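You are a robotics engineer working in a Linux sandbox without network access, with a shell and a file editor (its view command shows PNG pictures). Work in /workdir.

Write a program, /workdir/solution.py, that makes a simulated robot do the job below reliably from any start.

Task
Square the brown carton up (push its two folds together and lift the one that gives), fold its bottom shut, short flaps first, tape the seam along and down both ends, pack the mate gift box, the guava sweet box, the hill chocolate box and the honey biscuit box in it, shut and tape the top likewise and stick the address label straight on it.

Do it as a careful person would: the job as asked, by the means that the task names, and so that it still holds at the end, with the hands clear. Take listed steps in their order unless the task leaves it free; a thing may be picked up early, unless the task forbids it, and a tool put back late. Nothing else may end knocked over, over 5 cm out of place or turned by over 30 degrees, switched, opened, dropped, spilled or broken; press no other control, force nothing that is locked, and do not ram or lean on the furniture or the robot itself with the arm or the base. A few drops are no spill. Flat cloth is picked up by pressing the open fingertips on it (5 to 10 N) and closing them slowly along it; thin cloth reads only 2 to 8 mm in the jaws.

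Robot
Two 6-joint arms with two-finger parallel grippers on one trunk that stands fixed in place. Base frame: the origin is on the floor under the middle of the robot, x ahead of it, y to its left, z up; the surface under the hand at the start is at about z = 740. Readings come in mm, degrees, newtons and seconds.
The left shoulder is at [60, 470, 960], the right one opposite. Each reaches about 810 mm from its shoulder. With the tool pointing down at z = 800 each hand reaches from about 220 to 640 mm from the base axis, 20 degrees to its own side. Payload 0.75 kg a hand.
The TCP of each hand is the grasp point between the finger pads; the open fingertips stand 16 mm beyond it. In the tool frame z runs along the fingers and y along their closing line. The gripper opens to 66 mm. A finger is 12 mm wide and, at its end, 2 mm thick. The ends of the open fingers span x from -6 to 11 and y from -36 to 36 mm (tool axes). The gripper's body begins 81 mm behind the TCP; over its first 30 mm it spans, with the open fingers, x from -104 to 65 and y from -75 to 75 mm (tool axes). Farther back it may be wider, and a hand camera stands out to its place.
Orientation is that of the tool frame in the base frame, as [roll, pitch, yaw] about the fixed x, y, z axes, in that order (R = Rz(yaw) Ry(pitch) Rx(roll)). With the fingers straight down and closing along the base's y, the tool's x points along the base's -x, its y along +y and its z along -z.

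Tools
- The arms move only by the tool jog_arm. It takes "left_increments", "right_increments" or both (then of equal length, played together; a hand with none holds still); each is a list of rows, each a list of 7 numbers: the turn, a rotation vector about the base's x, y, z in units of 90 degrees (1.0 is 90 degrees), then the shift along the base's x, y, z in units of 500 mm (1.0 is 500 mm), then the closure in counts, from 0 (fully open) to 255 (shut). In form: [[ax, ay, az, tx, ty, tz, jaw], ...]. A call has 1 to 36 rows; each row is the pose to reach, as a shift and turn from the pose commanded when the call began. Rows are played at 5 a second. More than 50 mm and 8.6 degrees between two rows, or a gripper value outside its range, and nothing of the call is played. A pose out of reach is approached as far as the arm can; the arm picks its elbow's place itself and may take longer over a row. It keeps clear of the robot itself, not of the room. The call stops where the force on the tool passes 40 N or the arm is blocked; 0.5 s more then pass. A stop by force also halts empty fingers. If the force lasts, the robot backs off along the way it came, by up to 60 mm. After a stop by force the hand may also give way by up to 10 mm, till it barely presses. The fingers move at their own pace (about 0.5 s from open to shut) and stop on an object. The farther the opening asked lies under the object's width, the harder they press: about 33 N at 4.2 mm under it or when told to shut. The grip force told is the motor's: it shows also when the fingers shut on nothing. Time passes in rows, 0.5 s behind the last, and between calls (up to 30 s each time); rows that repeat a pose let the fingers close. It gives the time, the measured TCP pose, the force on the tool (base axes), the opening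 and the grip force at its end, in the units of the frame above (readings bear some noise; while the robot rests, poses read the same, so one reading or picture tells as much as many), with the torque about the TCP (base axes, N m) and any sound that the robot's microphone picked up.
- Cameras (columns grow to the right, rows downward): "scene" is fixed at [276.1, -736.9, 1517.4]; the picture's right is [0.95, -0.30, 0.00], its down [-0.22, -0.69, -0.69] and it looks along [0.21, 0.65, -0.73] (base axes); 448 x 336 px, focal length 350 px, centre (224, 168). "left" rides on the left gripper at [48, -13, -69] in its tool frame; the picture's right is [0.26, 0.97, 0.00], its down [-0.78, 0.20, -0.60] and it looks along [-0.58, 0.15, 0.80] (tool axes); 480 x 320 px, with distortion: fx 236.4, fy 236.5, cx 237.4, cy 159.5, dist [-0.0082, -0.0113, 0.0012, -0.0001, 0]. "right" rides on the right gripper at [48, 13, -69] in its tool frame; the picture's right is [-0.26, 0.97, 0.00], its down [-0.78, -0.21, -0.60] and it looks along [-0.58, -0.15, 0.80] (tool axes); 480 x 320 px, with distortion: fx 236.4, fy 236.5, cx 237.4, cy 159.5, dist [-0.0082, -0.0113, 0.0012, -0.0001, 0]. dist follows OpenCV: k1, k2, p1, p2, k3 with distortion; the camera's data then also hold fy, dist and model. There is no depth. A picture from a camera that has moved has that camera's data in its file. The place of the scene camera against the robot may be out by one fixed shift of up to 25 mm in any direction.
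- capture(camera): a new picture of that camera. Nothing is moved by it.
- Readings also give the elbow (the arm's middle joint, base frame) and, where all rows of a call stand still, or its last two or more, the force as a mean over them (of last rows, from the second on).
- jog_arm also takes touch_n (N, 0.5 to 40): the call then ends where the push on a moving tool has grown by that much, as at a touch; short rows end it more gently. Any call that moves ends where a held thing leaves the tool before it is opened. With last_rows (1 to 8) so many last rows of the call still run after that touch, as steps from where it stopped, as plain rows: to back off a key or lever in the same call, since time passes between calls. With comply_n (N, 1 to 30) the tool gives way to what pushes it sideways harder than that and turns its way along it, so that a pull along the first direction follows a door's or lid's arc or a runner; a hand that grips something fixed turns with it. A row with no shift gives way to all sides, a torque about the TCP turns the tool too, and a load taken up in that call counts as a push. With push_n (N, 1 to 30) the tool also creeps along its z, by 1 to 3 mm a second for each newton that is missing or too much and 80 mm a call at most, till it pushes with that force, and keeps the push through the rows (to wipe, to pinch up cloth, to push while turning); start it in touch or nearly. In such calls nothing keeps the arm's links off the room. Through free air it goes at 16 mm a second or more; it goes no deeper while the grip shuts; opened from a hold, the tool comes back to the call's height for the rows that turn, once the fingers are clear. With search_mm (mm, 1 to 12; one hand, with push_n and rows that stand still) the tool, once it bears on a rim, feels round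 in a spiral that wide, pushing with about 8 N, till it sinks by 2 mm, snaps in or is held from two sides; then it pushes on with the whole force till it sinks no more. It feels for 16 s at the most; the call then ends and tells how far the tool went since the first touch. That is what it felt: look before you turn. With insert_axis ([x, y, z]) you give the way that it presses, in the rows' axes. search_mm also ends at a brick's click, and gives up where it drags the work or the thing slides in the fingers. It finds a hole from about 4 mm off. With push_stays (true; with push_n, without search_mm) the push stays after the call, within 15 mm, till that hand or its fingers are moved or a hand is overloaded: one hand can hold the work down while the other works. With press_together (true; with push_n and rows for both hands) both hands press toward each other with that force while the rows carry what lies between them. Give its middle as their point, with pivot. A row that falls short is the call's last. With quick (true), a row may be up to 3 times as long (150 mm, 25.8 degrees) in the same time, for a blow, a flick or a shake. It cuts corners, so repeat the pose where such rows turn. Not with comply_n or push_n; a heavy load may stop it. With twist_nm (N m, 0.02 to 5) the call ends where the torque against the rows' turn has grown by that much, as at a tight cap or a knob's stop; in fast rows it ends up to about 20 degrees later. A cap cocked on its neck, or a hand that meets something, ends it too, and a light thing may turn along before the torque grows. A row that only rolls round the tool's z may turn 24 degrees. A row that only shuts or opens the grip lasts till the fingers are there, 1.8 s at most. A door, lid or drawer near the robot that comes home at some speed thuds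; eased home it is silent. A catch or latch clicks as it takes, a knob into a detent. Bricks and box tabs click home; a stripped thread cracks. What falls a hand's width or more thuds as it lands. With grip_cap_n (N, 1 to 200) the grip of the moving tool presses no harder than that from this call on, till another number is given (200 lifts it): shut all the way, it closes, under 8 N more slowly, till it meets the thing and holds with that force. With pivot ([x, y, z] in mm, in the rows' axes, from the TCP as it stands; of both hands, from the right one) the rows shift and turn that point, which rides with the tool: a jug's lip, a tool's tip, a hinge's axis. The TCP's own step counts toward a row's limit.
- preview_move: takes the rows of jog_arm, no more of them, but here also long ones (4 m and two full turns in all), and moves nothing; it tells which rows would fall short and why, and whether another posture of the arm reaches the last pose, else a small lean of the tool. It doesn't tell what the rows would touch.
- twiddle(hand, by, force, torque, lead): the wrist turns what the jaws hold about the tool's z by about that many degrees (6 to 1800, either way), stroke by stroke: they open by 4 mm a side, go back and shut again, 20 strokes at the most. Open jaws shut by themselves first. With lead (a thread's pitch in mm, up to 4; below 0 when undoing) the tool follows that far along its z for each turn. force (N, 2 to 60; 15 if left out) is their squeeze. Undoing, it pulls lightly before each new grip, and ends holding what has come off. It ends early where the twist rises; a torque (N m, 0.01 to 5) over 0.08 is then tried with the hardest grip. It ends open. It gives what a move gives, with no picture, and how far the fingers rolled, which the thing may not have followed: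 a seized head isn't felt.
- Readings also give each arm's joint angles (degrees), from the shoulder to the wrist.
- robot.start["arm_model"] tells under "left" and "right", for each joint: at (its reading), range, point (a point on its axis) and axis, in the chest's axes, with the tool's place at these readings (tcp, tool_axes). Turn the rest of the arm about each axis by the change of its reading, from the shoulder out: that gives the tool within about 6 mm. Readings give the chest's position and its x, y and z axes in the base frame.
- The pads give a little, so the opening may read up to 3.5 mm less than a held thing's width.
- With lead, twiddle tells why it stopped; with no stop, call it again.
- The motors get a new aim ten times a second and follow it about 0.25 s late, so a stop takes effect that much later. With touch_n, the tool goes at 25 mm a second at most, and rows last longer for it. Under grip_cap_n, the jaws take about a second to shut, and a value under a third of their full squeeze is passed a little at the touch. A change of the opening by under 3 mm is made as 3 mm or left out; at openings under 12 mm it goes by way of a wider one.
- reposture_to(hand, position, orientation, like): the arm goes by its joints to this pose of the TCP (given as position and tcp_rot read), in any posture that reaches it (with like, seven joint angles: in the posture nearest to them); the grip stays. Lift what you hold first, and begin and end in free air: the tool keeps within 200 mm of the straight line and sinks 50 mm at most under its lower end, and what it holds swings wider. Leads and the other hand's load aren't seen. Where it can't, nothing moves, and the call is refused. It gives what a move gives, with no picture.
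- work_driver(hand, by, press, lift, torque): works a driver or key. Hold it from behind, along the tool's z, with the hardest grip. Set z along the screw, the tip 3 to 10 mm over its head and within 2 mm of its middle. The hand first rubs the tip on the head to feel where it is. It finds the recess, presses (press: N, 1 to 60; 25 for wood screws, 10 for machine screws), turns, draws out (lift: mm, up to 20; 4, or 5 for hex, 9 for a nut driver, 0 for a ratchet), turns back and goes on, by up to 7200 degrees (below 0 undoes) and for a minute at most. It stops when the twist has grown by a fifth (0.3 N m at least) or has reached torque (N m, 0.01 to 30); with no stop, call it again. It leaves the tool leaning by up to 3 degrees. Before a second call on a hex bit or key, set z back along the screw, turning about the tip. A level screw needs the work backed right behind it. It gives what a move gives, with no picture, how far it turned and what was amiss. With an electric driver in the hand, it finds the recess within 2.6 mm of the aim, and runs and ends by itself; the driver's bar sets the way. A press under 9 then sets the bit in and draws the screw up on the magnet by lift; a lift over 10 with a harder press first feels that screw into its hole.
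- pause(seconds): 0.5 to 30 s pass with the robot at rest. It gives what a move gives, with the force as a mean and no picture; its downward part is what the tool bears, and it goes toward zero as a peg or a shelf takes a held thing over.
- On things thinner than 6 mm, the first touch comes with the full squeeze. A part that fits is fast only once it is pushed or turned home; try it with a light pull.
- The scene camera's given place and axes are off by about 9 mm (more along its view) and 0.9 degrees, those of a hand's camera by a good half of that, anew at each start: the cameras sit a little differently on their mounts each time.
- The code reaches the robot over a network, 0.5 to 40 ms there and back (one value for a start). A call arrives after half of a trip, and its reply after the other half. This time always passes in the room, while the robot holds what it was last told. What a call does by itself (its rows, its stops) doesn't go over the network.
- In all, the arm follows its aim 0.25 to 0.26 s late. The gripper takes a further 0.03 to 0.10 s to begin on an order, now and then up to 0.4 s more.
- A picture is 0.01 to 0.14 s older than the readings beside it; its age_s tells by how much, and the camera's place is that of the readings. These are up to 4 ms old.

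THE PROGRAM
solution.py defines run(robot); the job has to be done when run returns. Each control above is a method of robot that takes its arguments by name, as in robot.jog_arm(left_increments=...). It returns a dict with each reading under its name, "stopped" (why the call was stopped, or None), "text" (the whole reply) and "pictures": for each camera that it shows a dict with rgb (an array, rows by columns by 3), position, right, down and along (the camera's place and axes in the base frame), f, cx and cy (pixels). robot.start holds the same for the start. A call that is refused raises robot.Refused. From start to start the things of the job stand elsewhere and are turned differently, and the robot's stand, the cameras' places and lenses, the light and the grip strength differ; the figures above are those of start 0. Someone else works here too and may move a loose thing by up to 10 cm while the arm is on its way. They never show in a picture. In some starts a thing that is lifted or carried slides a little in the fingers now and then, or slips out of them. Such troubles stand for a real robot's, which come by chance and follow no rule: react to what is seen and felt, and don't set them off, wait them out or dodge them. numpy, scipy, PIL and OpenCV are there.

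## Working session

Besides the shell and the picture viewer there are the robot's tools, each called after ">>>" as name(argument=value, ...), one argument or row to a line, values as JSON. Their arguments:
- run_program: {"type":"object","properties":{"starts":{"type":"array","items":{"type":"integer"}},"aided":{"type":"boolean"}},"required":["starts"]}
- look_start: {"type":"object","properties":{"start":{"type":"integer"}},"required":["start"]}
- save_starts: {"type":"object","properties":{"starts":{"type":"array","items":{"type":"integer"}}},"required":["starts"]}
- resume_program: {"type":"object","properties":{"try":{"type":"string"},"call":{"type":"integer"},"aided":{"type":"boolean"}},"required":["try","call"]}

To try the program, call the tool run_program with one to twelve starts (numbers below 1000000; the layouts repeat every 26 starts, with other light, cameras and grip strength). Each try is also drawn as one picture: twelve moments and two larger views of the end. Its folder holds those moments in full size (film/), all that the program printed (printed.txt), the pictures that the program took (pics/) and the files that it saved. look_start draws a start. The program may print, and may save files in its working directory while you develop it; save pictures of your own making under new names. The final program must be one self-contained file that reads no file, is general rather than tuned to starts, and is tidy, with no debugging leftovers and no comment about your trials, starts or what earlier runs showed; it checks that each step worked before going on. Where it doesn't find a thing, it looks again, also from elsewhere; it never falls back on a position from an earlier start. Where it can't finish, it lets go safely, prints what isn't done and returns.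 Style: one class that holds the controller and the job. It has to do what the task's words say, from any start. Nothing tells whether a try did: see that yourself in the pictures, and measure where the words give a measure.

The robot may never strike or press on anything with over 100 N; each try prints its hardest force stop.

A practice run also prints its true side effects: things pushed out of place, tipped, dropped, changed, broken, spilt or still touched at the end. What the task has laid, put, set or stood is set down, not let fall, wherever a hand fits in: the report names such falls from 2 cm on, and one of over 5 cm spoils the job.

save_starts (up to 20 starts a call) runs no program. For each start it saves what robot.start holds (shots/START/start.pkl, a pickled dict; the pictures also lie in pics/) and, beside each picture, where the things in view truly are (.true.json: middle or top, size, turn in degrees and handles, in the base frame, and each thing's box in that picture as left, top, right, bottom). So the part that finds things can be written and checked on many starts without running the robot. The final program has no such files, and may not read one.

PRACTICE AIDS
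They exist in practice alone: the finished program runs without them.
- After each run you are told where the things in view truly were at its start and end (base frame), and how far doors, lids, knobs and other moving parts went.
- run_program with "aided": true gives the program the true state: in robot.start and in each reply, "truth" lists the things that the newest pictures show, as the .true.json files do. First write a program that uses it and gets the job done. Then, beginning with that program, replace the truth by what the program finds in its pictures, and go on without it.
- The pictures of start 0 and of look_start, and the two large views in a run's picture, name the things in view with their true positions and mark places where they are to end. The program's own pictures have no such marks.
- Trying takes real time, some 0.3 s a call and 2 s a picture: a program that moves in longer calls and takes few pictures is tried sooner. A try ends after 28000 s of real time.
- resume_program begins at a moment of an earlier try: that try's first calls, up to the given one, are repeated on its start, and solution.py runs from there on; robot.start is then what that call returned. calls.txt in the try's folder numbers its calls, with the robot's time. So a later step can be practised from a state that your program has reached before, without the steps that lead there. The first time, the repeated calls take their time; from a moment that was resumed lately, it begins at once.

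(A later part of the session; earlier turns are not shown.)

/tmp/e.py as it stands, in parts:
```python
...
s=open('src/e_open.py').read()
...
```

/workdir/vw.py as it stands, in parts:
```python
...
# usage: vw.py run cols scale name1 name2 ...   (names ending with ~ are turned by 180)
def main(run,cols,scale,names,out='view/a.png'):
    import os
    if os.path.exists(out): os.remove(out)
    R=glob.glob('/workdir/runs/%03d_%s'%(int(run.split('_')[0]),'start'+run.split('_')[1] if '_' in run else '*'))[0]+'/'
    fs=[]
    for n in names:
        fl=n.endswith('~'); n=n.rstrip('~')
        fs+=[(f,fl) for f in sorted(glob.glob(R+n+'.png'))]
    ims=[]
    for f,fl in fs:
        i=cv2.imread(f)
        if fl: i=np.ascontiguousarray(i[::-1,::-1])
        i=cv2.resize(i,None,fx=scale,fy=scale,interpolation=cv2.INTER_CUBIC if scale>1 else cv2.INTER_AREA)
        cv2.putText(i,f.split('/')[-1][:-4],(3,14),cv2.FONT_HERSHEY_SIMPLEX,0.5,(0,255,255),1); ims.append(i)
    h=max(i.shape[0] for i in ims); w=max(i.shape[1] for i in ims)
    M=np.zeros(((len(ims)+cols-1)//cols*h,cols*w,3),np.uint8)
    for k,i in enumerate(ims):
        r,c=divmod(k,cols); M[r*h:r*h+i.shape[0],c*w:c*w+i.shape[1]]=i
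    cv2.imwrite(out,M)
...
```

```bash
cd /workdir; sed -n 1400,1930p solution.py
```

```text
            standing = [hand for hand, angle in zip(HANDS, self.carton.flaps[2:]) if angle < 30]
            if not standing:
                return
        raise RuntimeError('the long flaps do not fold')

    # Taping

    def on_handle(self, place, up, opening):
        """The right hand on the handle of the gun that lies at a place, as it holds it to tape."""
        return on_gun(HANDLE, *place) + up * Z, turn(Z * place[2]) @ turn(Y * -36) @ turn(X * 180), opening

    def on_butt(self, place, end, up, opening, ahead=0, lean=0):
        """The right hand from above on the end of the handle, with its camera toward the gun's nose or (-1) away."""
        way = heading(place[2])
        return on_gun(BUTT, *place) + up * Z + ahead * way, leaning(end * way, (-way, lean)), opening

    def rolling(self, distance, up, tilt, aside=0):
        """The right hand with the gun's roller at a place by the seam, and its handle raised by `tilt`."""
        middle, along, across = self.frame()
        frame = np.column_stack([-along * cos(tilt) - Z * sin(tilt), Z * cos(tilt) - along * sin(tilt), -across])
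        roller = middle + distance * along + (aside + self.gun_aside) * across + (up + 2) * Z
        return roller + frame @ (GUN_GRIP - ROLLER), frame @ turn(Y * self.gun_swing) @ GUN_SAG, 0

    def gun_margin(self, place):
        """Above zero if the hand can take the gun at a place as it must, and its wrist stays bent the usual way."""
        poses = [self.on_handle(place, up, 56) for up in (0, 42, 95, 170)]
        q = np.array([inverse(RIGHT, p) for p in poses])
        return min(10 * place[3] - 1, q[:, 3].min(), q[:, 4].min() - 8, 152 - q[:, 5].max(), min(leeway(RIGHT, p) for p in poses) - 8,
                   clearance(hull(56) @ poses[0][1].T + poses[0][0], self.blocks('table', 'gun')) / 2)

    def gun_spot(self):
        """The place nearest to the gun's own where the hand takes it well."""
        changes = sorted(itertools.product(range(-40, 101, 10), range(-60, 61, 10), range(-30, 61, 5)), key=lambda c: norm(vec(*c) * (1, 1, 2)))
        spots = (vec(*(self.gun_home[:3] + change), 1) for change in changes)
        return next((spot for spot in spots if self.gun_margin(spot) > 5), self.gun_home)

    def tip_gun(self, views):
        """If the gun is seen to stand on its roll, handle down or up, tips it onto its side; returns whether it did."""
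        def way(side, end, lean):
            rolled = [tips_at(foot + ((up - 18) * cos(angle) + 32 * sin(angle)) * Z,
                              turn(nose * side * angle) @ leaning(end * nose, (-nose, lean)), 0) for angle in (0, 20, 40, 60)]
            return [backed(rolled[0], 70, OPEN), backed(rolled[0], 0, OPEN), *rolled, backed(rolled[-1], 0, OPEN), backed(rolled[-1], 70, OPEN)]

        def room(poses):
            return min(min(leeway(RIGHT, p), inverse(RIGHT, p)[4] - 15, clearance(self.body(RIGHT, p), self.blocks('gun'))) for p in poses)

        handle, score, up = max(((*self.scan(views, 'red', up, (length, 30), range(0, 180, 6), self.tabletop & (self.cells[..., 1] < 0)), up)
                                 for up, length in ((42, 110), (175, 80))), key=lambda found: found[1])
        foot = vec(*handle[:2], TABLE)
        in_line = (np.abs((self.cells - foot) @ turn(Z * handle[2])) < (180, 55, 1)).all(2)
        orange = self.floor_map(views, 'orange', 70).clip(0) * self.tabletop * in_line
        if score < .6 or orange.sum() * CELL ** 2 < 400:
            return False
        nose = unit(np.tensordot(orange, self.cells - foot, 2))
        poses = max(itertools.starmap(way, itertools.product((1, -1), (1, -1), (0, 20, 35))), key=room)
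        if room(poses) < 0:
            return False
        self.travel({RIGHT: poses[:1]})
        for pose in poses[1:]:
            self.go(RIGHT, pose, step=15, hold=2)
        self.gun = vec(*(foot + 80 * nose)[:2], 0, 0)
        return True

    def see_gun(self, closely):
        """Finds the gun; returns whether it lies as it was thought to."""
        def seek(views):
            return self.seek_gun(views, self.cells[..., 1] < 0) or len(views) > 2 and self.tip_gun(views)

        before = self.gun
        if closely:
            self.repose(RIGHT, self.on_handle(before, 140, OPEN), False)
        if not (closely and self.seek_gun([self.look(RIGHT)], np.linalg.norm(self.cells[..., :2] - before[:2], axis=2) < 240)):
            self.search(RIGHT, 'tape gun', seek, before)
        return norm(self.gun[:2] - before[:2]) < 25 and abs(wrap(self.gun[2] - before[2])) < 12 and self.gun[3] == before[3] != 0

    def move_gun(self, spot):
        """Slides the gun to a spot; from afar, or from its wrong side, it is lifted till it hangs and laid down there."""
        place, hang = self.gun, self.gun[3] < 0 or norm(self.gun[:2] - spot[:2]) > 130

        def way(end):
            if not hang:
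                return [self.on_butt(place + wrap(spot - place) * k, end, 3, 0) for k in np.linspace(0, 1, 6)]
            laying = (290, 150, 0), (275, 150, 35), (238, 150, 35), (195, 30, 35), (168, 0, 30), (80, 0, 12), (5, 0, 0)
            return [self.on_butt(place, end, 290, 0)] + [self.on_butt(spot, end * place[3], up, 0, *rest) for up, *rest in laying]

        def room(end):
            return end + min(min(leeway(RIGHT, p), clearance(self.body(RIGHT, p), self.blocks('table', 'gun')))
                             for p in [self.on_butt(place, end, 0, OPEN)] + way(end))

        for end in sorted((1, -1), key=room, reverse=True):
            self.travel({RIGHT: [self.on_butt(place, end, 70, OPEN)]})
            if not self.go(RIGHT, self.on_butt(place, end, 0, OPEN), step=15):
                break
            self.go(RIGHT, self.on_butt(place, end, 90, OPEN))
        else:
            return
        self.settle([RIGHT], tries=1)
        self.grip([RIGHT], 0, grip_cap_n=14 if hang else 200)
        poses = way(end)
        if self.holds(RIGHT, 23, 3):
            del self.obstacles['gun']
            self.load[RIGHT] = vec(0, 0, 260) + BOX_POINTS * 90 if hang else np.zeros((1, 3))
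            if hang and self.has_gun(self.go(RIGHT, poses.pop(0), step=15, hold=3)):
                self.grip([RIGHT], 0, grip_cap_n=200)
                self.has_gun(self.travel({RIGHT: [poses.pop(0)]}, step=30, swing=8))
            if self.has_gun():
                self.go(RIGHT, *poses, step=10, swing=4, hold=1)
            self.load[RIGHT] = np.zeros((0, 3))
            self.note_gun(spot)
        self.grip([RIGHT], OPEN, grip_cap_n=200)
        self.go(RIGHT, shifted(self.goal[RIGHT], 80 * Z))

    def lift_gun(self):
        """Lifts the gun, at first with a light grip, so that it sags as far as it ever will."""
        def pose(up, opening):
            return self.on_handle(self.gun, up, opening)

        self.go(RIGHT, pose(42, 56))
        self.settle([RIGHT])
        self.go(RIGHT, pose(0, 56), step=15)
        self.settle([RIGHT], tries=1)
        self.grip([RIGHT], 0, grip_cap_n=20)
        lifted = self.holds(RIGHT, 23, 3) and not self.go(RIGHT, *(pose(up, 0) for up in (10, 22, 36, 52, 70, 95, 120, 145, 170)))
        self.grip([RIGHT], 0, grip_cap_n=200)
        if lifted and self.holds(RIGHT, 23, 3):
            self.load[RIGHT] = (GUN_HULL - GUN_GRIP) @ GUN_SAG
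            del self.obstacles['gun']
        elif self.holds(RIGHT, 23, 3):
            self.go(RIGHT, pose(0, 0), pose(0, 56), pose(60, 56), step=15)
        else:
            self.go(RIGHT, shifted(self.goal[RIGHT], 0, 56), pose(170, 56))
        return self.has_gun()

    def take_gun(self):
        for _ in range(12):
            handy = self.gun_margin(self.gun) > 0
            if not self.see_gun(handy):
                continue
            if self.gun_home is None:
                self.gun_home = self.gun
            if not handy:
                self.move_gun(self.gun_spot())
            elif self.lift_gun():
                return
        raise RuntimeError('the tape gun is not to be gripped')

    def has_gun(self, stop=None):
        if stop == 'slip' or not self.holds(RIGHT, 25, 8):
            self.load[RIGHT] = np.zeros((0, 3))
        return len(self.load[RIGHT]) > 0

    def bring_gun(self, pose, left):
        """Carries the gun to pose(), and the left hand to left(); if it has slipped out, it is picked up again.

        The gun is swung close by the robot, clear of what stands along the far side of the table."""
        close_by = vec(290, -450, 1060), turn(Z * -50) @ turn(Y * 70) @ turn(X * 90) @ GUN_SAG, 0
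        for _ in range(4):
            if not self.has_gun():
                self.gun = vec(*(self.pose(RIGHT)[0] + self.pose(RIGHT)[1] @ GUN_SAG.T @ -GUN_GRIP)[:2], 0, 0)
                self.go(RIGHT, shifted(self.goal[RIGHT], 50 * Z, OPEN))
                self.see_carton(self.overview())
                self.take_gun()
            if self.has_gun(self.travel({RIGHT: [close_by, pose()], LEFT: [left()]}, step=36, swing=9)):
                return
        raise RuntimeError('the tape gun keeps slipping out')

    def put_gun(self):
        spot = self.gun_spot()
        for _ in range(3):
            self.bring_gun(lambda: self.on_handle(spot, 130, 0), lambda: self.resting(LEFT))
            if self.has_gun(self.go(RIGHT, self.on_handle(spot, 75, 0))):
                break
        self.go(RIGHT, self.on_handle(spot, 0, 0), step=12, hold=1)
        self.load[RIGHT] = np.zeros((0, 3))
        self.grip([RIGHT], 56)
        self.go(RIGHT, self.on_handle(spot, 110, 56), step=28)
        self.note_gun(spot)
        if norm((spot - self.gun_home) * (1, 1, 1.6, 0)) > 32:
            self.move_gun(self.gun_home)

    def astride(self, up, aside=0):
        """The left hand with a fingertip on each long flap; it is rolled a little, against the give of its wrist."""
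        middle, along, across = self.frame()
        return tips_at(middle + 62 * along + aside * across + (up + 2) * Z, turn(along * -1.7) @ leaning(-along, (along, 38)), OPEN)

    def beside_seam(self, up):
        """The left hand with both fingertips on the back flap, clear of the tape."""
        middle, along, across = self.frame()
        return tips_at(middle + 20 * along + 70 * across + (up + 2) * Z, leaning(across, (across, 45)), 56)

    def along_seam(self):
        """The left hand where its camera looks along the seam."""
        middle, along, across = self.frame()
        return watching(LEFT, middle + 225 * along + 20 * across + 185 * Z, middle - 45 * along + 10 * Z)

    def sight_gun(self, flaps):
        """Returns how far the gun's aim has to go aside for its roller to be on the seam, and how far aside the carton is seen."""
        view, c, (position, tool, _) = self.look(LEFT), self.carton, self.pose(RIGHT)
        frame = tool @ GUN_SAG.T @ turn(Y * -self.gun_swing)
        roller = position + frame @ (ROLLER - GUN_GRIP)
        place, _, carton_agrees = self.fit([view], lambda v: [('card', carton_shape(c.rim, *v, 0, *flaps))],
                                           c.place, (12, 12, 4), (20, 12, 6, 4))
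        miss, _, gun_agrees = self.fit([view], lambda v: [('orange', tape_shape(roller + frame @ v[:3], frame @ turn(Y * v[3])))],
                                       (0, 0, 0, 0), (6, 6, 20, 3), (28, 16, 8, 4))
        if min(carton_agrees, gun_agrees) < .25:
            return 0, 0
        middle, _, across = self.frame(place)
        aside = (roller + frame @ miss[:3] - middle) @ across
        c.place[2] = (c.place[2] + place[2]) / 2
        middle, _, across = self.frame()
        return (roller - middle) @ across - aside - self.gun_aside, (place - c.place) @ across

    def roll(self, *way, step=10, **options):
        """Takes the gun through places as `rolling` has them; returns the sounds that it made."""
        before = len(self.heard)
        if self.has_gun():
            self.has_gun(self.go(RIGHT, *(self.rolling(*place) for place in way), step=step, swing=4, **options))
        return self.heard[before:]

    def start_tape(self, low):
        """Presses the roller on the far end till the tape is heard to run off. Returns where it is aimed, or None."""
        self.roll((-166, 20, 82), (-162, -10, 90), step=30)
        sighted = self.gun_aside
        for aim, aside in (-88, 0), (-82, 16), (-82, -16), (-72, 0):
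            self.gun_aside = sighted + aside
            self.roll((-157, low, 95), step=30)
            self.roll((aim, low, 100, 10), hold=1)
            if 'rip' in self.roll((aim, low + 27, 100, 10), step=7):
                return aim
            self.roll((-157, low + 27, 92), step=25)
        self.roll((-160, 0, 88), (-168, 45, 74), step=25)
        return None

    def roll_on_top(self, aim):
        """Rolls over the far edge, higher if it catches there, and sets the roller on the middle of the seam.

        The gun tends to swing in the jaws at the edge, and the seam then holds its roller aside till that is lifted."""
        along, on_top = self.frame()[1], (-62, 3, 66)
        self.roll((aim, 0, 100, 8), (aim - 8, 12, 98, 6), (aim - 8, 21, 96, 4), (aim - 8, 8, 90), (-82, 5, 79), on_top, step=8)
        for up in 16, 26, 36:
            if self.lag(RIGHT) @ along > 14:
                self.roll((-74, up, 68), (-62, up, 66), on_top, step=8)
        self.go(LEFT, self.astride(15), shifted(self.astride(35), 45 * along), self.along_seam(), step=45, swing=8.4, hold=1)
        for _ in range(3):
            swing = np.clip(self.gun_swing + self.sight_gun((90, 90, 90, 90))[0] / GUN_REACH, -10, 10)
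            if abs(swing - self.gun_swing) < 2 and self.holds(RIGHT, 23, 2.2):
                self.gun_swing = swing
                break
            self.roll((-84, 35, 66), step=8)
            self.gun_swing = swing
            self.roll((-84, 35, 66), (-84, 35, 66), (-80, 3, 66), step=8)

    def roll_along(self, slack):
        """Rolls along the seam till the roller drops over the near edge.

        Returns where that was, and how much lower than usual the gun had to be aimed."""
        self.go(LEFT, shifted(self.beside_seam(60), 110 * self.frame()[1]), self.beside_seam(35), step=45, swing=8.4)
        self.go(LEFT, self.beside_seam(-14), step=14)
        self.roll((-30, 1 - slack / 3, 60), (40, -2 - slack * 2 / 3, 52), (90, -5 - slack, 40), (112, -5 - slack, 34), step=14)
        levels = [self.lag(RIGHT)[2]]
        for edge in range(122, 175, 7):
            self.roll((edge, -5 - slack, 32), step=7)
            levels.append(self.lag(RIGHT)[2])
            if levels[-1] > max(levels[0] + 5, 5.5) or levels[-2] > levels[0] + 5:
                break
        return edge, np.clip(-2 - levels[0] - slack, 0, 10)

    def end_tape(self, tab, slack, edge, lower):
        """Rolls down the near end, and raises the handle till the blade cuts. Returns whether it was heard to."""
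        low, aim = 26 - tab - lower, 104 - slack
        self.roll((edge, -lower, 26), (edge - 4, 2 - lower, 22), (114, -1 - lower, 22), (aim, -5 - lower, 22), (aim, low, 22), step=7)
        cut = any('snap' in self.roll((aim, up, tilt - 20), (108, up, tilt - 10), (120, up, tilt - 4), (140, up, tilt), step=7)
                  for tilt, up in ((56, low), (66, low), (66, low + 12), (70, low + 18)))
        self.roll((165, -20, 58), (175, 10, 58), (175, 70, 58), (175, 70, 58, -100), step=25)
        return cut

    def lay_tape(self, tab):
        """Rolls tape up the far end, along the seam and down the near end, while the left hand holds the carton.

        Tape only takes where the roller bears hard on the card, so the roller is aimed well into the carton;
        the joints give, and so do the jaws, the weaker the more. Returns whether one whole strip was laid and cut."""
        self.gun_aside = self.gun_swing = 0
        self.bring_gun(lambda: self.rolling(-168, 45, 74), self.along_seam)
        miss, seen = self.sight_gun(self.carton.flaps)
        self.gun_aside, aside = miss + 7, 2 + np.clip(seen / 2, -4, 4)
        self.travel({LEFT: [self.astride(75, aside)]})
        self.go(LEFT, self.astride(40, aside), self.astride(-14, aside), step=15)
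        laid = self.tips(LEFT)[2] < self.carton.rim + 20 and abs(self.lag(LEFT) @ self.frame()[2]) < 12
        if laid := laid and (aim := self.start_tape(15 - tab)):
            self.heard, slack = '', np.clip(.85 * (32 - self.now['right_finger_force']), 0, 10)
            self.roll_on_top(aim)
            ending = self.roll_along(slack)
            whole = 'snap' not in self.heard
            laid = self.end_tape(tab, slack, *ending) and whole
        self.go(LEFT, shifted(self.goal[LEFT], 65 * Z))
        return laid

    def taped(self, view, start, end):
        """The share of a line that is orange in a view: as red as the card beside it, but less blue."""
        points = np.linspace(start, end, 20) + vec(10, -10, -58, 58)[:, None, None] * self.frame()[2]
        shades = np.log(sample(view.rgb, self.project(view, points)) + 8)
        red, _, blue = (shades[:2] - np.median(np.vstack(shades[2:]), 0)).T
        return ((red > -.3) & (red - blue > .14)).any(1).mean()

    def tape_seen(self):
        """Whether the strip is seen to come along the seam and to go down the near end; farther off it glares."""
        middle, along, across = self.frame()
        self.travel({LEFT: [watching(LEFT, middle + 235 * along + 150 * across + 190 * Z, middle + 50 * along)]})
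        view, c = self.look(LEFT), self.carton
        place = self.fit([view], lambda v: [('card', carton_shape(c.rim, *v, 0, 90, 90, 90, 90))], c.place, (10, 10, 3), (14, 10, 6, 4))[0]
        middle, along, _ = self.frame(place)
        end = middle + (HALF_LENGTH + 2) * along
        shares = self.taped(view, middle + 20 * along + 2 * Z, middle + 112 * along + 2 * Z), self.taped(view, end - 12 * Z, end - 34 * Z)
        return min(shares) > .72

    def tape(self, spot, tab):
        self.gun_home = None
        for _ in range(5):
            self.take_gun()
            taped = self.lay_tape(tab) and self.tape_seen()
            try:
                self.put_gun()
            except RuntimeError as trouble:
                if self.has_gun():
                    raise
                print(f'The tape gun is not put back: {trouble}.')
            self.see_carton(self.overview(), (90, 90, 90, 90), self.carton.flaps)
            if taped:
                return
            self.push_back(spot)
        raise RuntimeError('the tape does not lie all along the seam')

    # Turning the carton over and packing it

    def at_walls(self, *way, gap=0, squeeze=0):
        """Both hands' fingertips at the long walls, through (place, height, roll, lean)."""
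        ways = {h: [] for h in HANDS}
        for hand, ((x, y, yaw), z, roll, lean) in itertools.product(HANDS, way):
            out, up = -SIDE[hand] * heading(yaw), turn(heading(yaw) * roll) @ Z
            point = vec(x, y, z) + (HALF_WIDTH + 3 + 6 * abs(sin(lean)) + gap) * out
            ways[hand].append(pressing(hand, tips_at(point, axes(-out * cos(lean) - up * sin(lean), up), OPEN), -squeeze * out))
        return ways

    def carry(self, *way):
        """Squeezes the carton between both hands, takes it along a way and lets go.

        The fingertips only hold while they stand square to the walls."""
        self.move(self.at_walls(way[0], gap=16), step=25)
        self.move(self.at_walls(way[0], squeeze=3), step=12)
        for stage in way:
            stop = self.move(self.at_walls(stage, squeeze=17), step=15, swing=7)
            if stop or norm(self.tips(LEFT) - self.tips(RIGHT)) < 2 * HALF_WIDTH - 15:
                raise RuntimeError('the carton has slipped')
        self.move(self.at_walls(way[-1], gap=16), step=12)

    def turn_over(self):
        """Rolls the carton onto its end and on onto its taped bottom."""
        if self.make_room():
            self.see_carton(self.overview())

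        def spot(place, ahead):
            return place + vec(*heading(place[2] - 90)[:2], 0) * ahead

        start, end = self.carton.place, vec(*TURN_SPOT)
        turned = spot(vec(*start[:2], end[2]), -20)
        self.travel(self.at_walls((spot(start, -20), 945, 0, 30), gap=45))
        self.carry((spot(start, -20), 908, 0, 30), (turned, 908, 0, 30), (turned, 905, 0, 4), (spot(end, -20), 905, 0, 4))
        self.carry((spot(end, 20), 905, 0, 4), (spot(end, 20), 935, 0, 2), (spot(end, 45), 972, -30, 0),
                   (spot(end, 15), 968, -60, 0), (end, 930, -90, 0), (end, 882, -90, 0))
        place = self.spot_near(PACK_SPOT)
        start, end = spot(end, 54), spot(place, -14)
        landing = vec(end[0], *TURN_SPOT[1:])
        self.carry((start, 884, -90, 0), (start, 915, -100, 0), (start, 925, -135, 0), (landing, 890, -180, -4),
                   (landing, 842, -180, -8), (landing, 822, -180, -20), (landing, 824, -180, -30), (end, 824, -180, -30))
        self.move(self.at_walls((end, 900, -180, -34), gap=70))
        self.note_carton(TABLE + WALL + 3, (*place, 0, 0, 0, 0, 0))
        self.see_carton(self.overview())

    def in_carton(self, name, end, height, tilt=0):
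        """The left hand with a box whose underside is at a height over its stack's place."""
        middle, along, _ = self.frame()
        distance, lean, offset = STACKS[name]
        box = box_at(self.boxes[name].size, *(middle + distance * along)[:2], yaw_of(along), height)
        position, tool, _ = self.box_grip(box, 1, lean, offset)
        return position, turn(along * tilt) @ tool, 0

    def pack_box(self, name):
        """Tries to set a box on its stack in the carton; returns whether it lies there."""
        ends = self.packing_ends(name, self.boxes[name])
        if not ends:
            if not (self.park(name, False) or self.drag_box(name)):
                raise RuntimeError(f'the {name} is out of reach')
            return False
        end = min(ends, key=lambda e: abs(wrap(yaw_of(heading(self.boxes[name].yaw) * e) - 175)))
        if not self.take_box(LEFT, name, end, *STACKS[name][1:]):
            return False
        height = TABLE + 7 + sum(self.boxes[n].size[2] for n in self.packed if STACKS[n] == STACKS[name])
        over = self.carton.rim + FLAP + 20
        tilt = next((a for a in (0, 6, 12) if leeway(LEFT, self.in_carton(name, 1, over, a)) > 4), 18)
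        if not self.carried(LEFT, name, self.travel({LEFT: [raised(self.goal[LEFT]), self.in_carton(name, 1, over, tilt)]}, step=55, swing=14)):
            return False
        self.go(LEFT, self.in_carton(name, 1, over - 70, tilt / 2), self.in_carton(name, 1, over - 110), step=22)
        self.settle([LEFT])
        self.go(LEFT, self.in_carton(name, 1, height - 3), step=14, hold=1)
        if self.lag(LEFT)[2] < -20:
            raise RuntimeError(f'the {name} does not go into the carton')
        self.put_box(LEFT)
        self.go(LEFT, *(shifted(self.in_carton(name, 1, z, a), 0, OPEN) for z, a in ((over - 110, 0), (over - 70, tilt / 2), (over, tilt))))
        return True

    def pack(self):
        for name in BOXES:
            if not any(self.pack_box(name) for _ in range(6)):
                raise RuntimeError(f'the {name} is not to be packed')
            self.packed.append(name)
        self.see_carton(self.overview())

    # The label

    def at_label(self, middle, yaw, slant, opening, back=0):
        """The left jaws on the free end of a level label, which they come at from the side by `slant`."""
        way = heading(yaw - slant)
        point = middle - 45 * heading(yaw) + 18 * heading(yaw + 90) - back * way
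        return tips_at(point, axes(way * cos(20) - Z * sin(20), np.cross(way, Z)), opening)

    def on_top(self, distance, up, opening):
        """The right fingertips on the label."""
        middle, along, across = self.frame()
        return tips_at(middle + distance * along + 40 * across + (up + 2) * Z, leaning(-Z, (-across, 29)), opening)

    def take_label(self):
        """Peels the label off its feeder; returns the slant at which it is held."""
        self.search(LEFT, 'label', self.seek_label, vec(600, 100, TABLE) if self.label is None else self.label)
        middle, yaw = vec(*self.label[:2], TABLE + LABEL_HEIGHT), self.label[2]
        slant = next((a for a in (55, 62, 70, 78) if leeway(LEFT, self.at_label(middle, yaw, a, 0), True) > 6), 55)
        self.repose(LEFT, self.at_label(middle + 60 * Z, yaw, slant, 32, 70), True)
        self.go(LEFT, self.at_label(middle, yaw, slant, 32, 45))
        self.settle([LEFT], 1.5)
        for _ in range(3):
            self.go(LEFT, self.at_label(middle, yaw, slant, 32), step=12)
            self.settle([LEFT], 1.5, 1)
            self.grip([LEFT], 0)
            if self.read(LEFT)[2] < 2.5:
                break
            self.grip([LEFT], 32)  # the jaws have caught the feeder's lip as well
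            middle = middle - 4 * heading(yaw)
        self.go(LEFT, *(self.at_label(middle - back * heading(yaw) + up * Z, yaw, slant, 0)
                        for back, up in ((10, 20), (20, 50), (40, 90), (80, 160))), step=12)
        return slant

    def see_label(self, views, middle, yaw, droop):
        """How far the label's middle and yaw are from those given; None if it is not seen near them."""
        guess = vec(*(middle - LABEL[0] / 2 * heading(yaw)), yaw, droop)
        values, _, agree = self.fit(views, lambda v: [('white', label_shape(*v))], guess, (15, 15, 2, 10, 1 + droop / 5), (16, 10, 6, 4))
        shift = values[:3] + LABEL[0] / 2 * heading(values[3]) - middle
        return (shift * (1, 1, 0), values[3] - yaw) if agree > .35 else None

    def stick_label(self):
        """Lays the label on the back flap, its hanging end first, and smooths it down by spreading the right fingers."""
        def over(distance, up, opening=0, back=0):
            return self.at_label(spot + distance * along + up * Z, yaw, slant, opening, back)

        middle, along, across = self.frame()
        spot, yaw = middle + 42 * across + 2 * Z, yaw_of(-along)
        for _ in range(3):
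            slant = self.take_label()
            self.move({LEFT: [over(-12, 150), over(-12, 95)],
                       RIGHT: [self.resting(RIGHT), watching(RIGHT, middle - 110 * across + 330 * Z, spot + 60 * Z)]})
            self.settle([LEFT], 1.5)
            if miss := self.see_label([self.look(RIGHT)], spot - 12 * along + 95 * Z, yaw, 58):
                break
            self.go(LEFT, over(-12, 150, OPEN, 60))
        else:
            raise RuntimeError('the label does not come off its feeder')
        spot, yaw = spot - miss[0] * (norm(miss[0]) > 7), yaw - miss[1] * (abs(miss[1]) > 3)
        self.go(LEFT, over(-10, 45), over(0, 12), step=9)
        self.travel({RIGHT: [self.on_top(-24, 70, 4)]})
        self.go(RIGHT, self.on_top(-24, 20, 4), self.on_top(-24, -5, 4), step=14)
        self.go(RIGHT, self.on_top(-24, -5, 60), hold=2)
        self.go(LEFT, over(0, 12, 14), over(0, 12, 14, 40), step=8)
        self.go(LEFT, over(0, 70, 14, 110))
        self.go(RIGHT, self.on_top(-24, 45, 60), hold=1)
        self.go(RIGHT, self.on_top(22, 45, 4), self.on_top(22, 20, 4), self.on_top(22, -5, 4), step=14, hold=1)
        self.go(RIGHT, self.on_top(22, -5, 60), hold=2)
        self.go(RIGHT, self.on_top(22, 80, 60))
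        self.repose(LEFT, self.resting(LEFT), False)
        views = self.overview()
        self.see_carton(views)
        middle, along, across = self.frame()
        miss = self.see_label(views, middle + 42 * across + 2 * Z, yaw_of(-along), 0)
        if not miss or abs(miss[1]) > 8:
            raise RuntimeError('the label does not lie straight on the carton')

    # The whole job

    def steps(self):
        def shut(side, spot, tab):
            return [(f'fold the short {side} flaps', lambda: self.fold_short_flaps(self.spot_near(spot))),
                    (f'fold the long {side} flaps', lambda: self.fold_long_flaps(self.spot_near(spot))),
                    (f'tape the {side}', lambda: self.tape(self.spot_near(spot), tab))]

        return [('find the things', self.survey), ('make room', self.make_room), ('square the carton up', self.square_up),
                ('stand it up', self.stand_up), *shut('bottom', BOTTOM_SPOT, 60), ('turn it over', self.turn_over),
                ('pack the boxes', self.pack), *shut('top', TOP_SPOT, 47), ('stick the label on', self.stick_label)]

    def let_go(self):
        """Sets down what the hands hold, and draws them back."""
        if self.gun_home is not None and self.has_gun():
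            self.put_gun()
        for hand in HANDS:
            if len(self.load[hand]):
                position, tool, _ = self.pose(hand)
                self.go(hand, shifted(self.goal[hand], (TABLE - (self.load[hand] @ tool.T + position)[:, 2].min()) * Z), step=10, touch_n=12)
        self.grip(HANDS, OPEN)
        self.move({h: [shifted(backed(self.pose(h), 50), 60 * Z, OPEN)] for h in HANDS})

    def run(self):
        steps = self.steps()
        for k, (_, step) in enumerate(steps):
            try:
                step()
            except (RuntimeError, self.robot.Refused) as trouble:
                print(f'Stopped: {trouble}. Not done: ' + ', '.join(name for name, _ in steps[k:]) + '.')
                with contextlib.suppress(RuntimeError, self.robot.Refused):
                    self.let_go()
                return
        print('The carton is packed, taped and labelled.')


def run(robot):
    CartonJob(robot).run()
```

```bash
cd /workdir; cat > mont.py <<'E'
import sys,cv2,numpy as np,glob,os
# usage: mont.py cols scale run_start:name ...
cols=int(sys.argv[1]); sc=float(sys.argv[2]); ims=[]
for a in sys.argv[3:]:
    r,n=a.split(':'); run,st=r.split('_')
    n=n.replace('L','_left').replace('R','_right') if n[0].isdigit() else n
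    f=glob.glob('/workdir/runs/%s_start%s/%s%s.png'%(run,st,'pics/' if n[0].isdigit() else '',n))[0]
    i=cv2.imread(f); i=cv2.resize(i,None,fx=sc,fy=sc,interpolation=cv2.INTER_CUBIC if sc>1 else cv2.INTER_AREA)
    cv2.putText(i,st+' '+f.split('/')[-1][:-4],(3,14),cv2.FONT_HERSHEY_SIMPLEX,0.5,(0,255,255),1); ims.append(i)
h=max(i.shape[0] for i in ims); w=max(i.shape[1] for i in ims)
M=np.zeros(((len(ims)+cols-1)//cols*h,cols*w,3),np.uint8)
for k,i in enumerate(ims):
    r,c=divmod(k,cols); M[r*h:r*h+i.shape[0],c*w:c*w+i.shape[1]]=i
cv2.imwrite(os.environ.get('OUT','view/a.png'),M)
E
python mont.py 4 0.85 119_71:307L 119_72:276L 119_73:290L 119_74:287L 119_75:318L 119_76:264L 119_77:302L 119_78:267L 119_79:381L 119_80:305L 119_81:299L 119_82:294L
```

```text
(no output)
```

View /workdir/view/a.png

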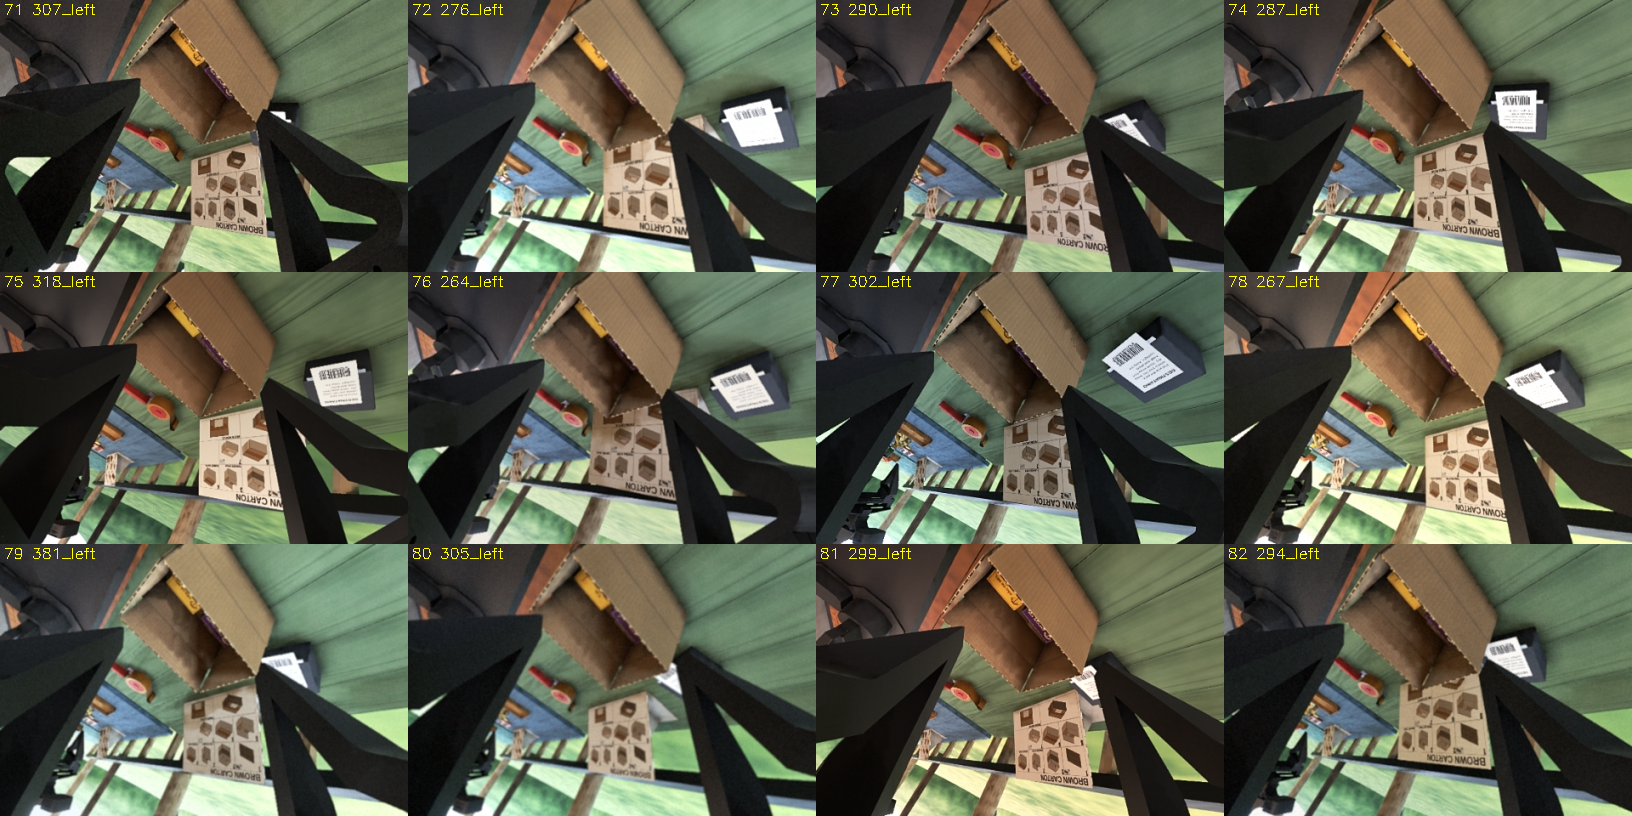

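```bash
cd /workdir; OUT=view/b.png python mont.py 4 0.85 119_71:209L 119_72:177L 119_73:185L 119_74:193L 119_75:207L 119_76:163L 119_77:203L 119_78:172L 119_79:275L 119_80:203L 119_81:201L 119_82:194L; OUT=view/c.png python mont.py 4 0.85 119_71:370L 119_72:340L 119_73:357L 119_74:351L 119_75:380L 119_76:336L 119_77:367L 119_78:328L 119_79:448L 119_80:367L 119_81:362L 119_82:402L
```

```text
Traceback (most recent call last):
  File "/workdir/mont.py", line 7, in <module>
    f=glob.glob('/workdir/runs/%s_start%s/%s%s.png'%(run,st,'pics/' if n[0].isdigit() else '',n))[0]
      ~~~~~~~~~~~~~~~~~~~~~~~~~~~~~~~~~~~~~~~~~~~~~~~~~~~~~~~~~~~~~~~~~~~~~~~~~~~~~~~~~~~~~~~~~~~^^^
IndexError: list index out of range
```

View /workdir/view/b.png

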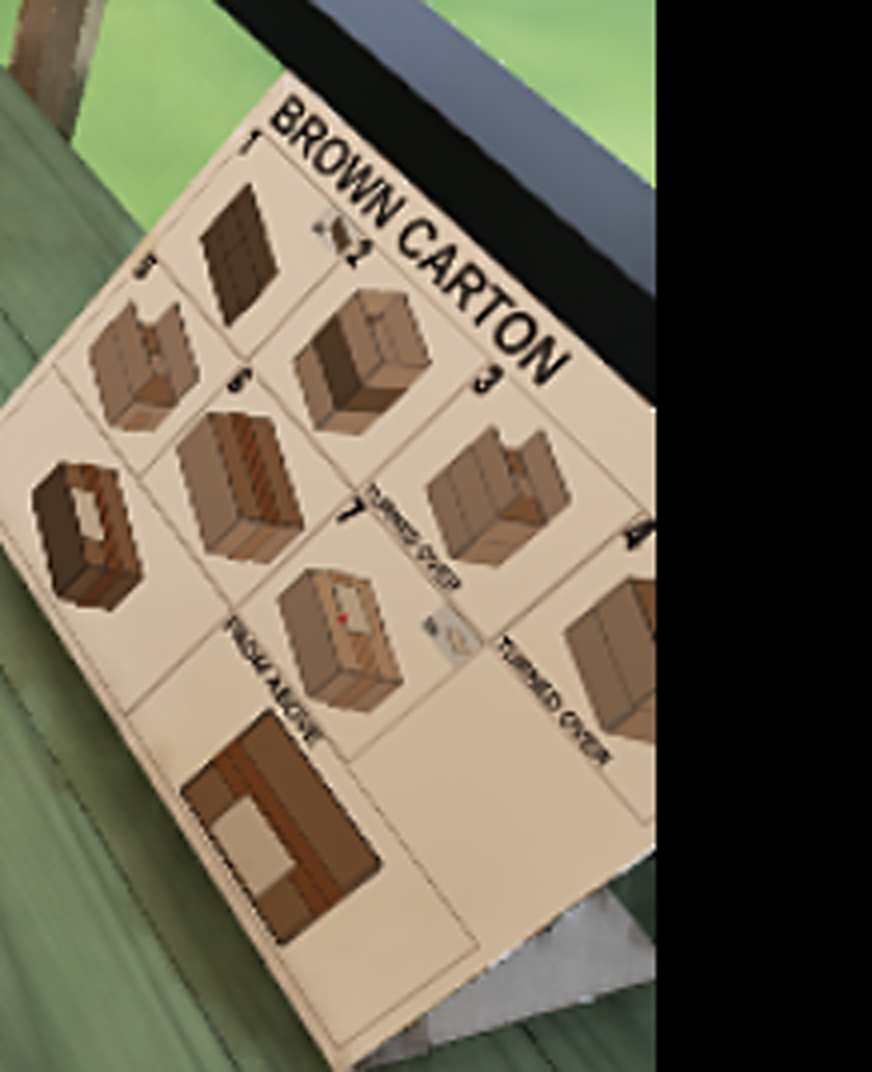

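View /workdir/view/c.png

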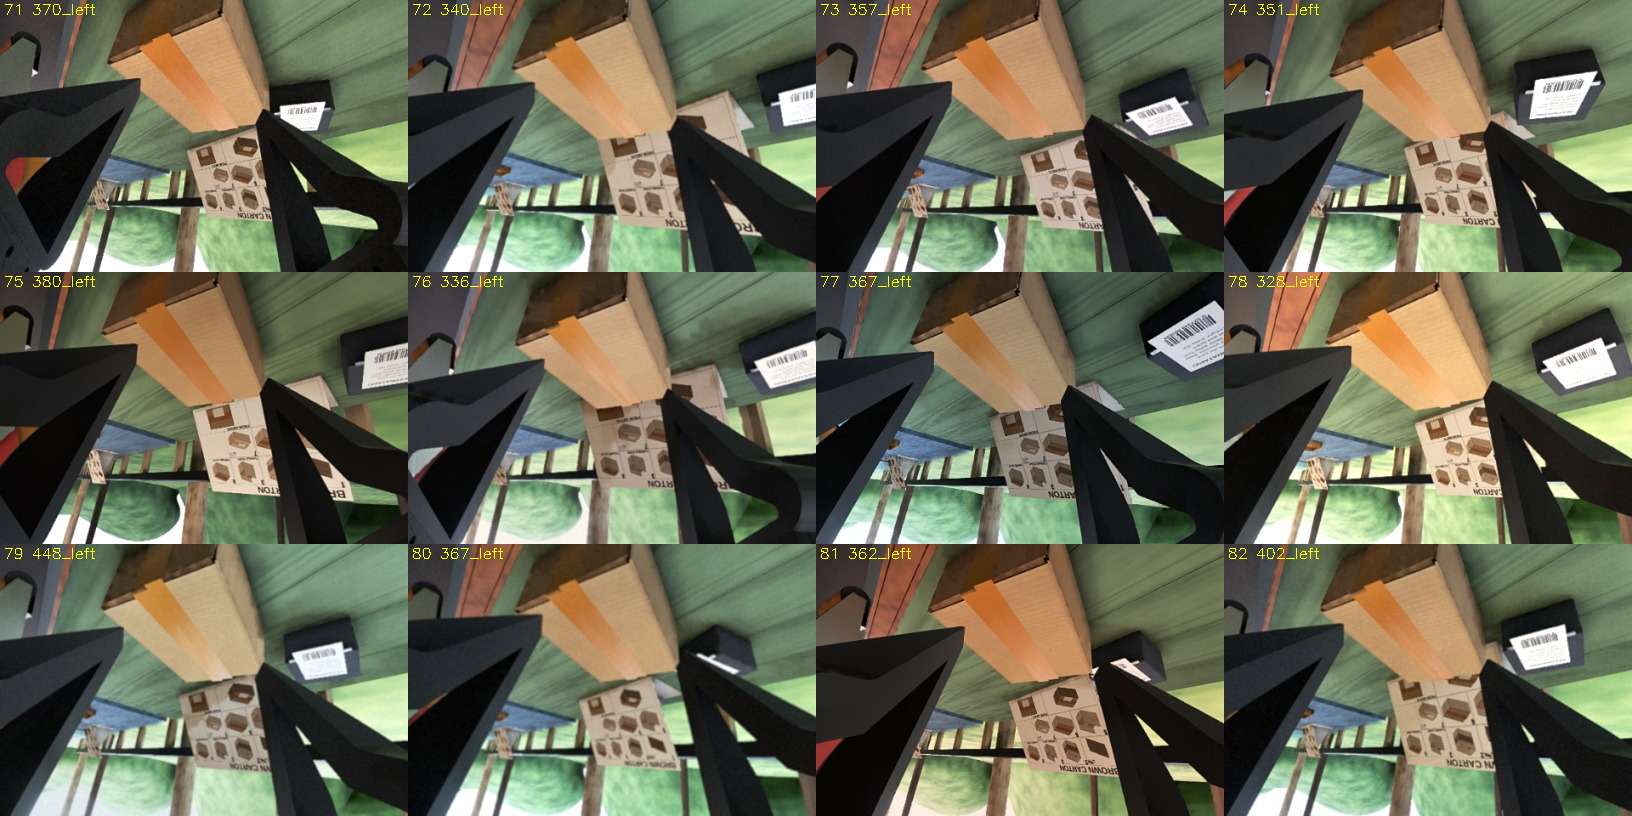

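```bash
cd /workdir; OUT=view/b.png python mont.py 4 0.85 119_71:209L 119_72:177L 119_73:185L 119_74:193L 119_75:164L 119_76:163L 119_77:203L 119_78:172L 119_79:275L 119_80:203L 119_81:201L 119_82:194L; OUT=view/c.png python mont.py 5 0.68 119_75:169L 119_75:170R 119_75:178R 119_75:192R 119_75:207R 119_79:174L 119_79:179R 119_79:192R 119_79:214L 119_79:236L 119_79:237R 119_82:345L 119_82:356L 119_82:365L 119_82:366R
```

```text
(no output)
```

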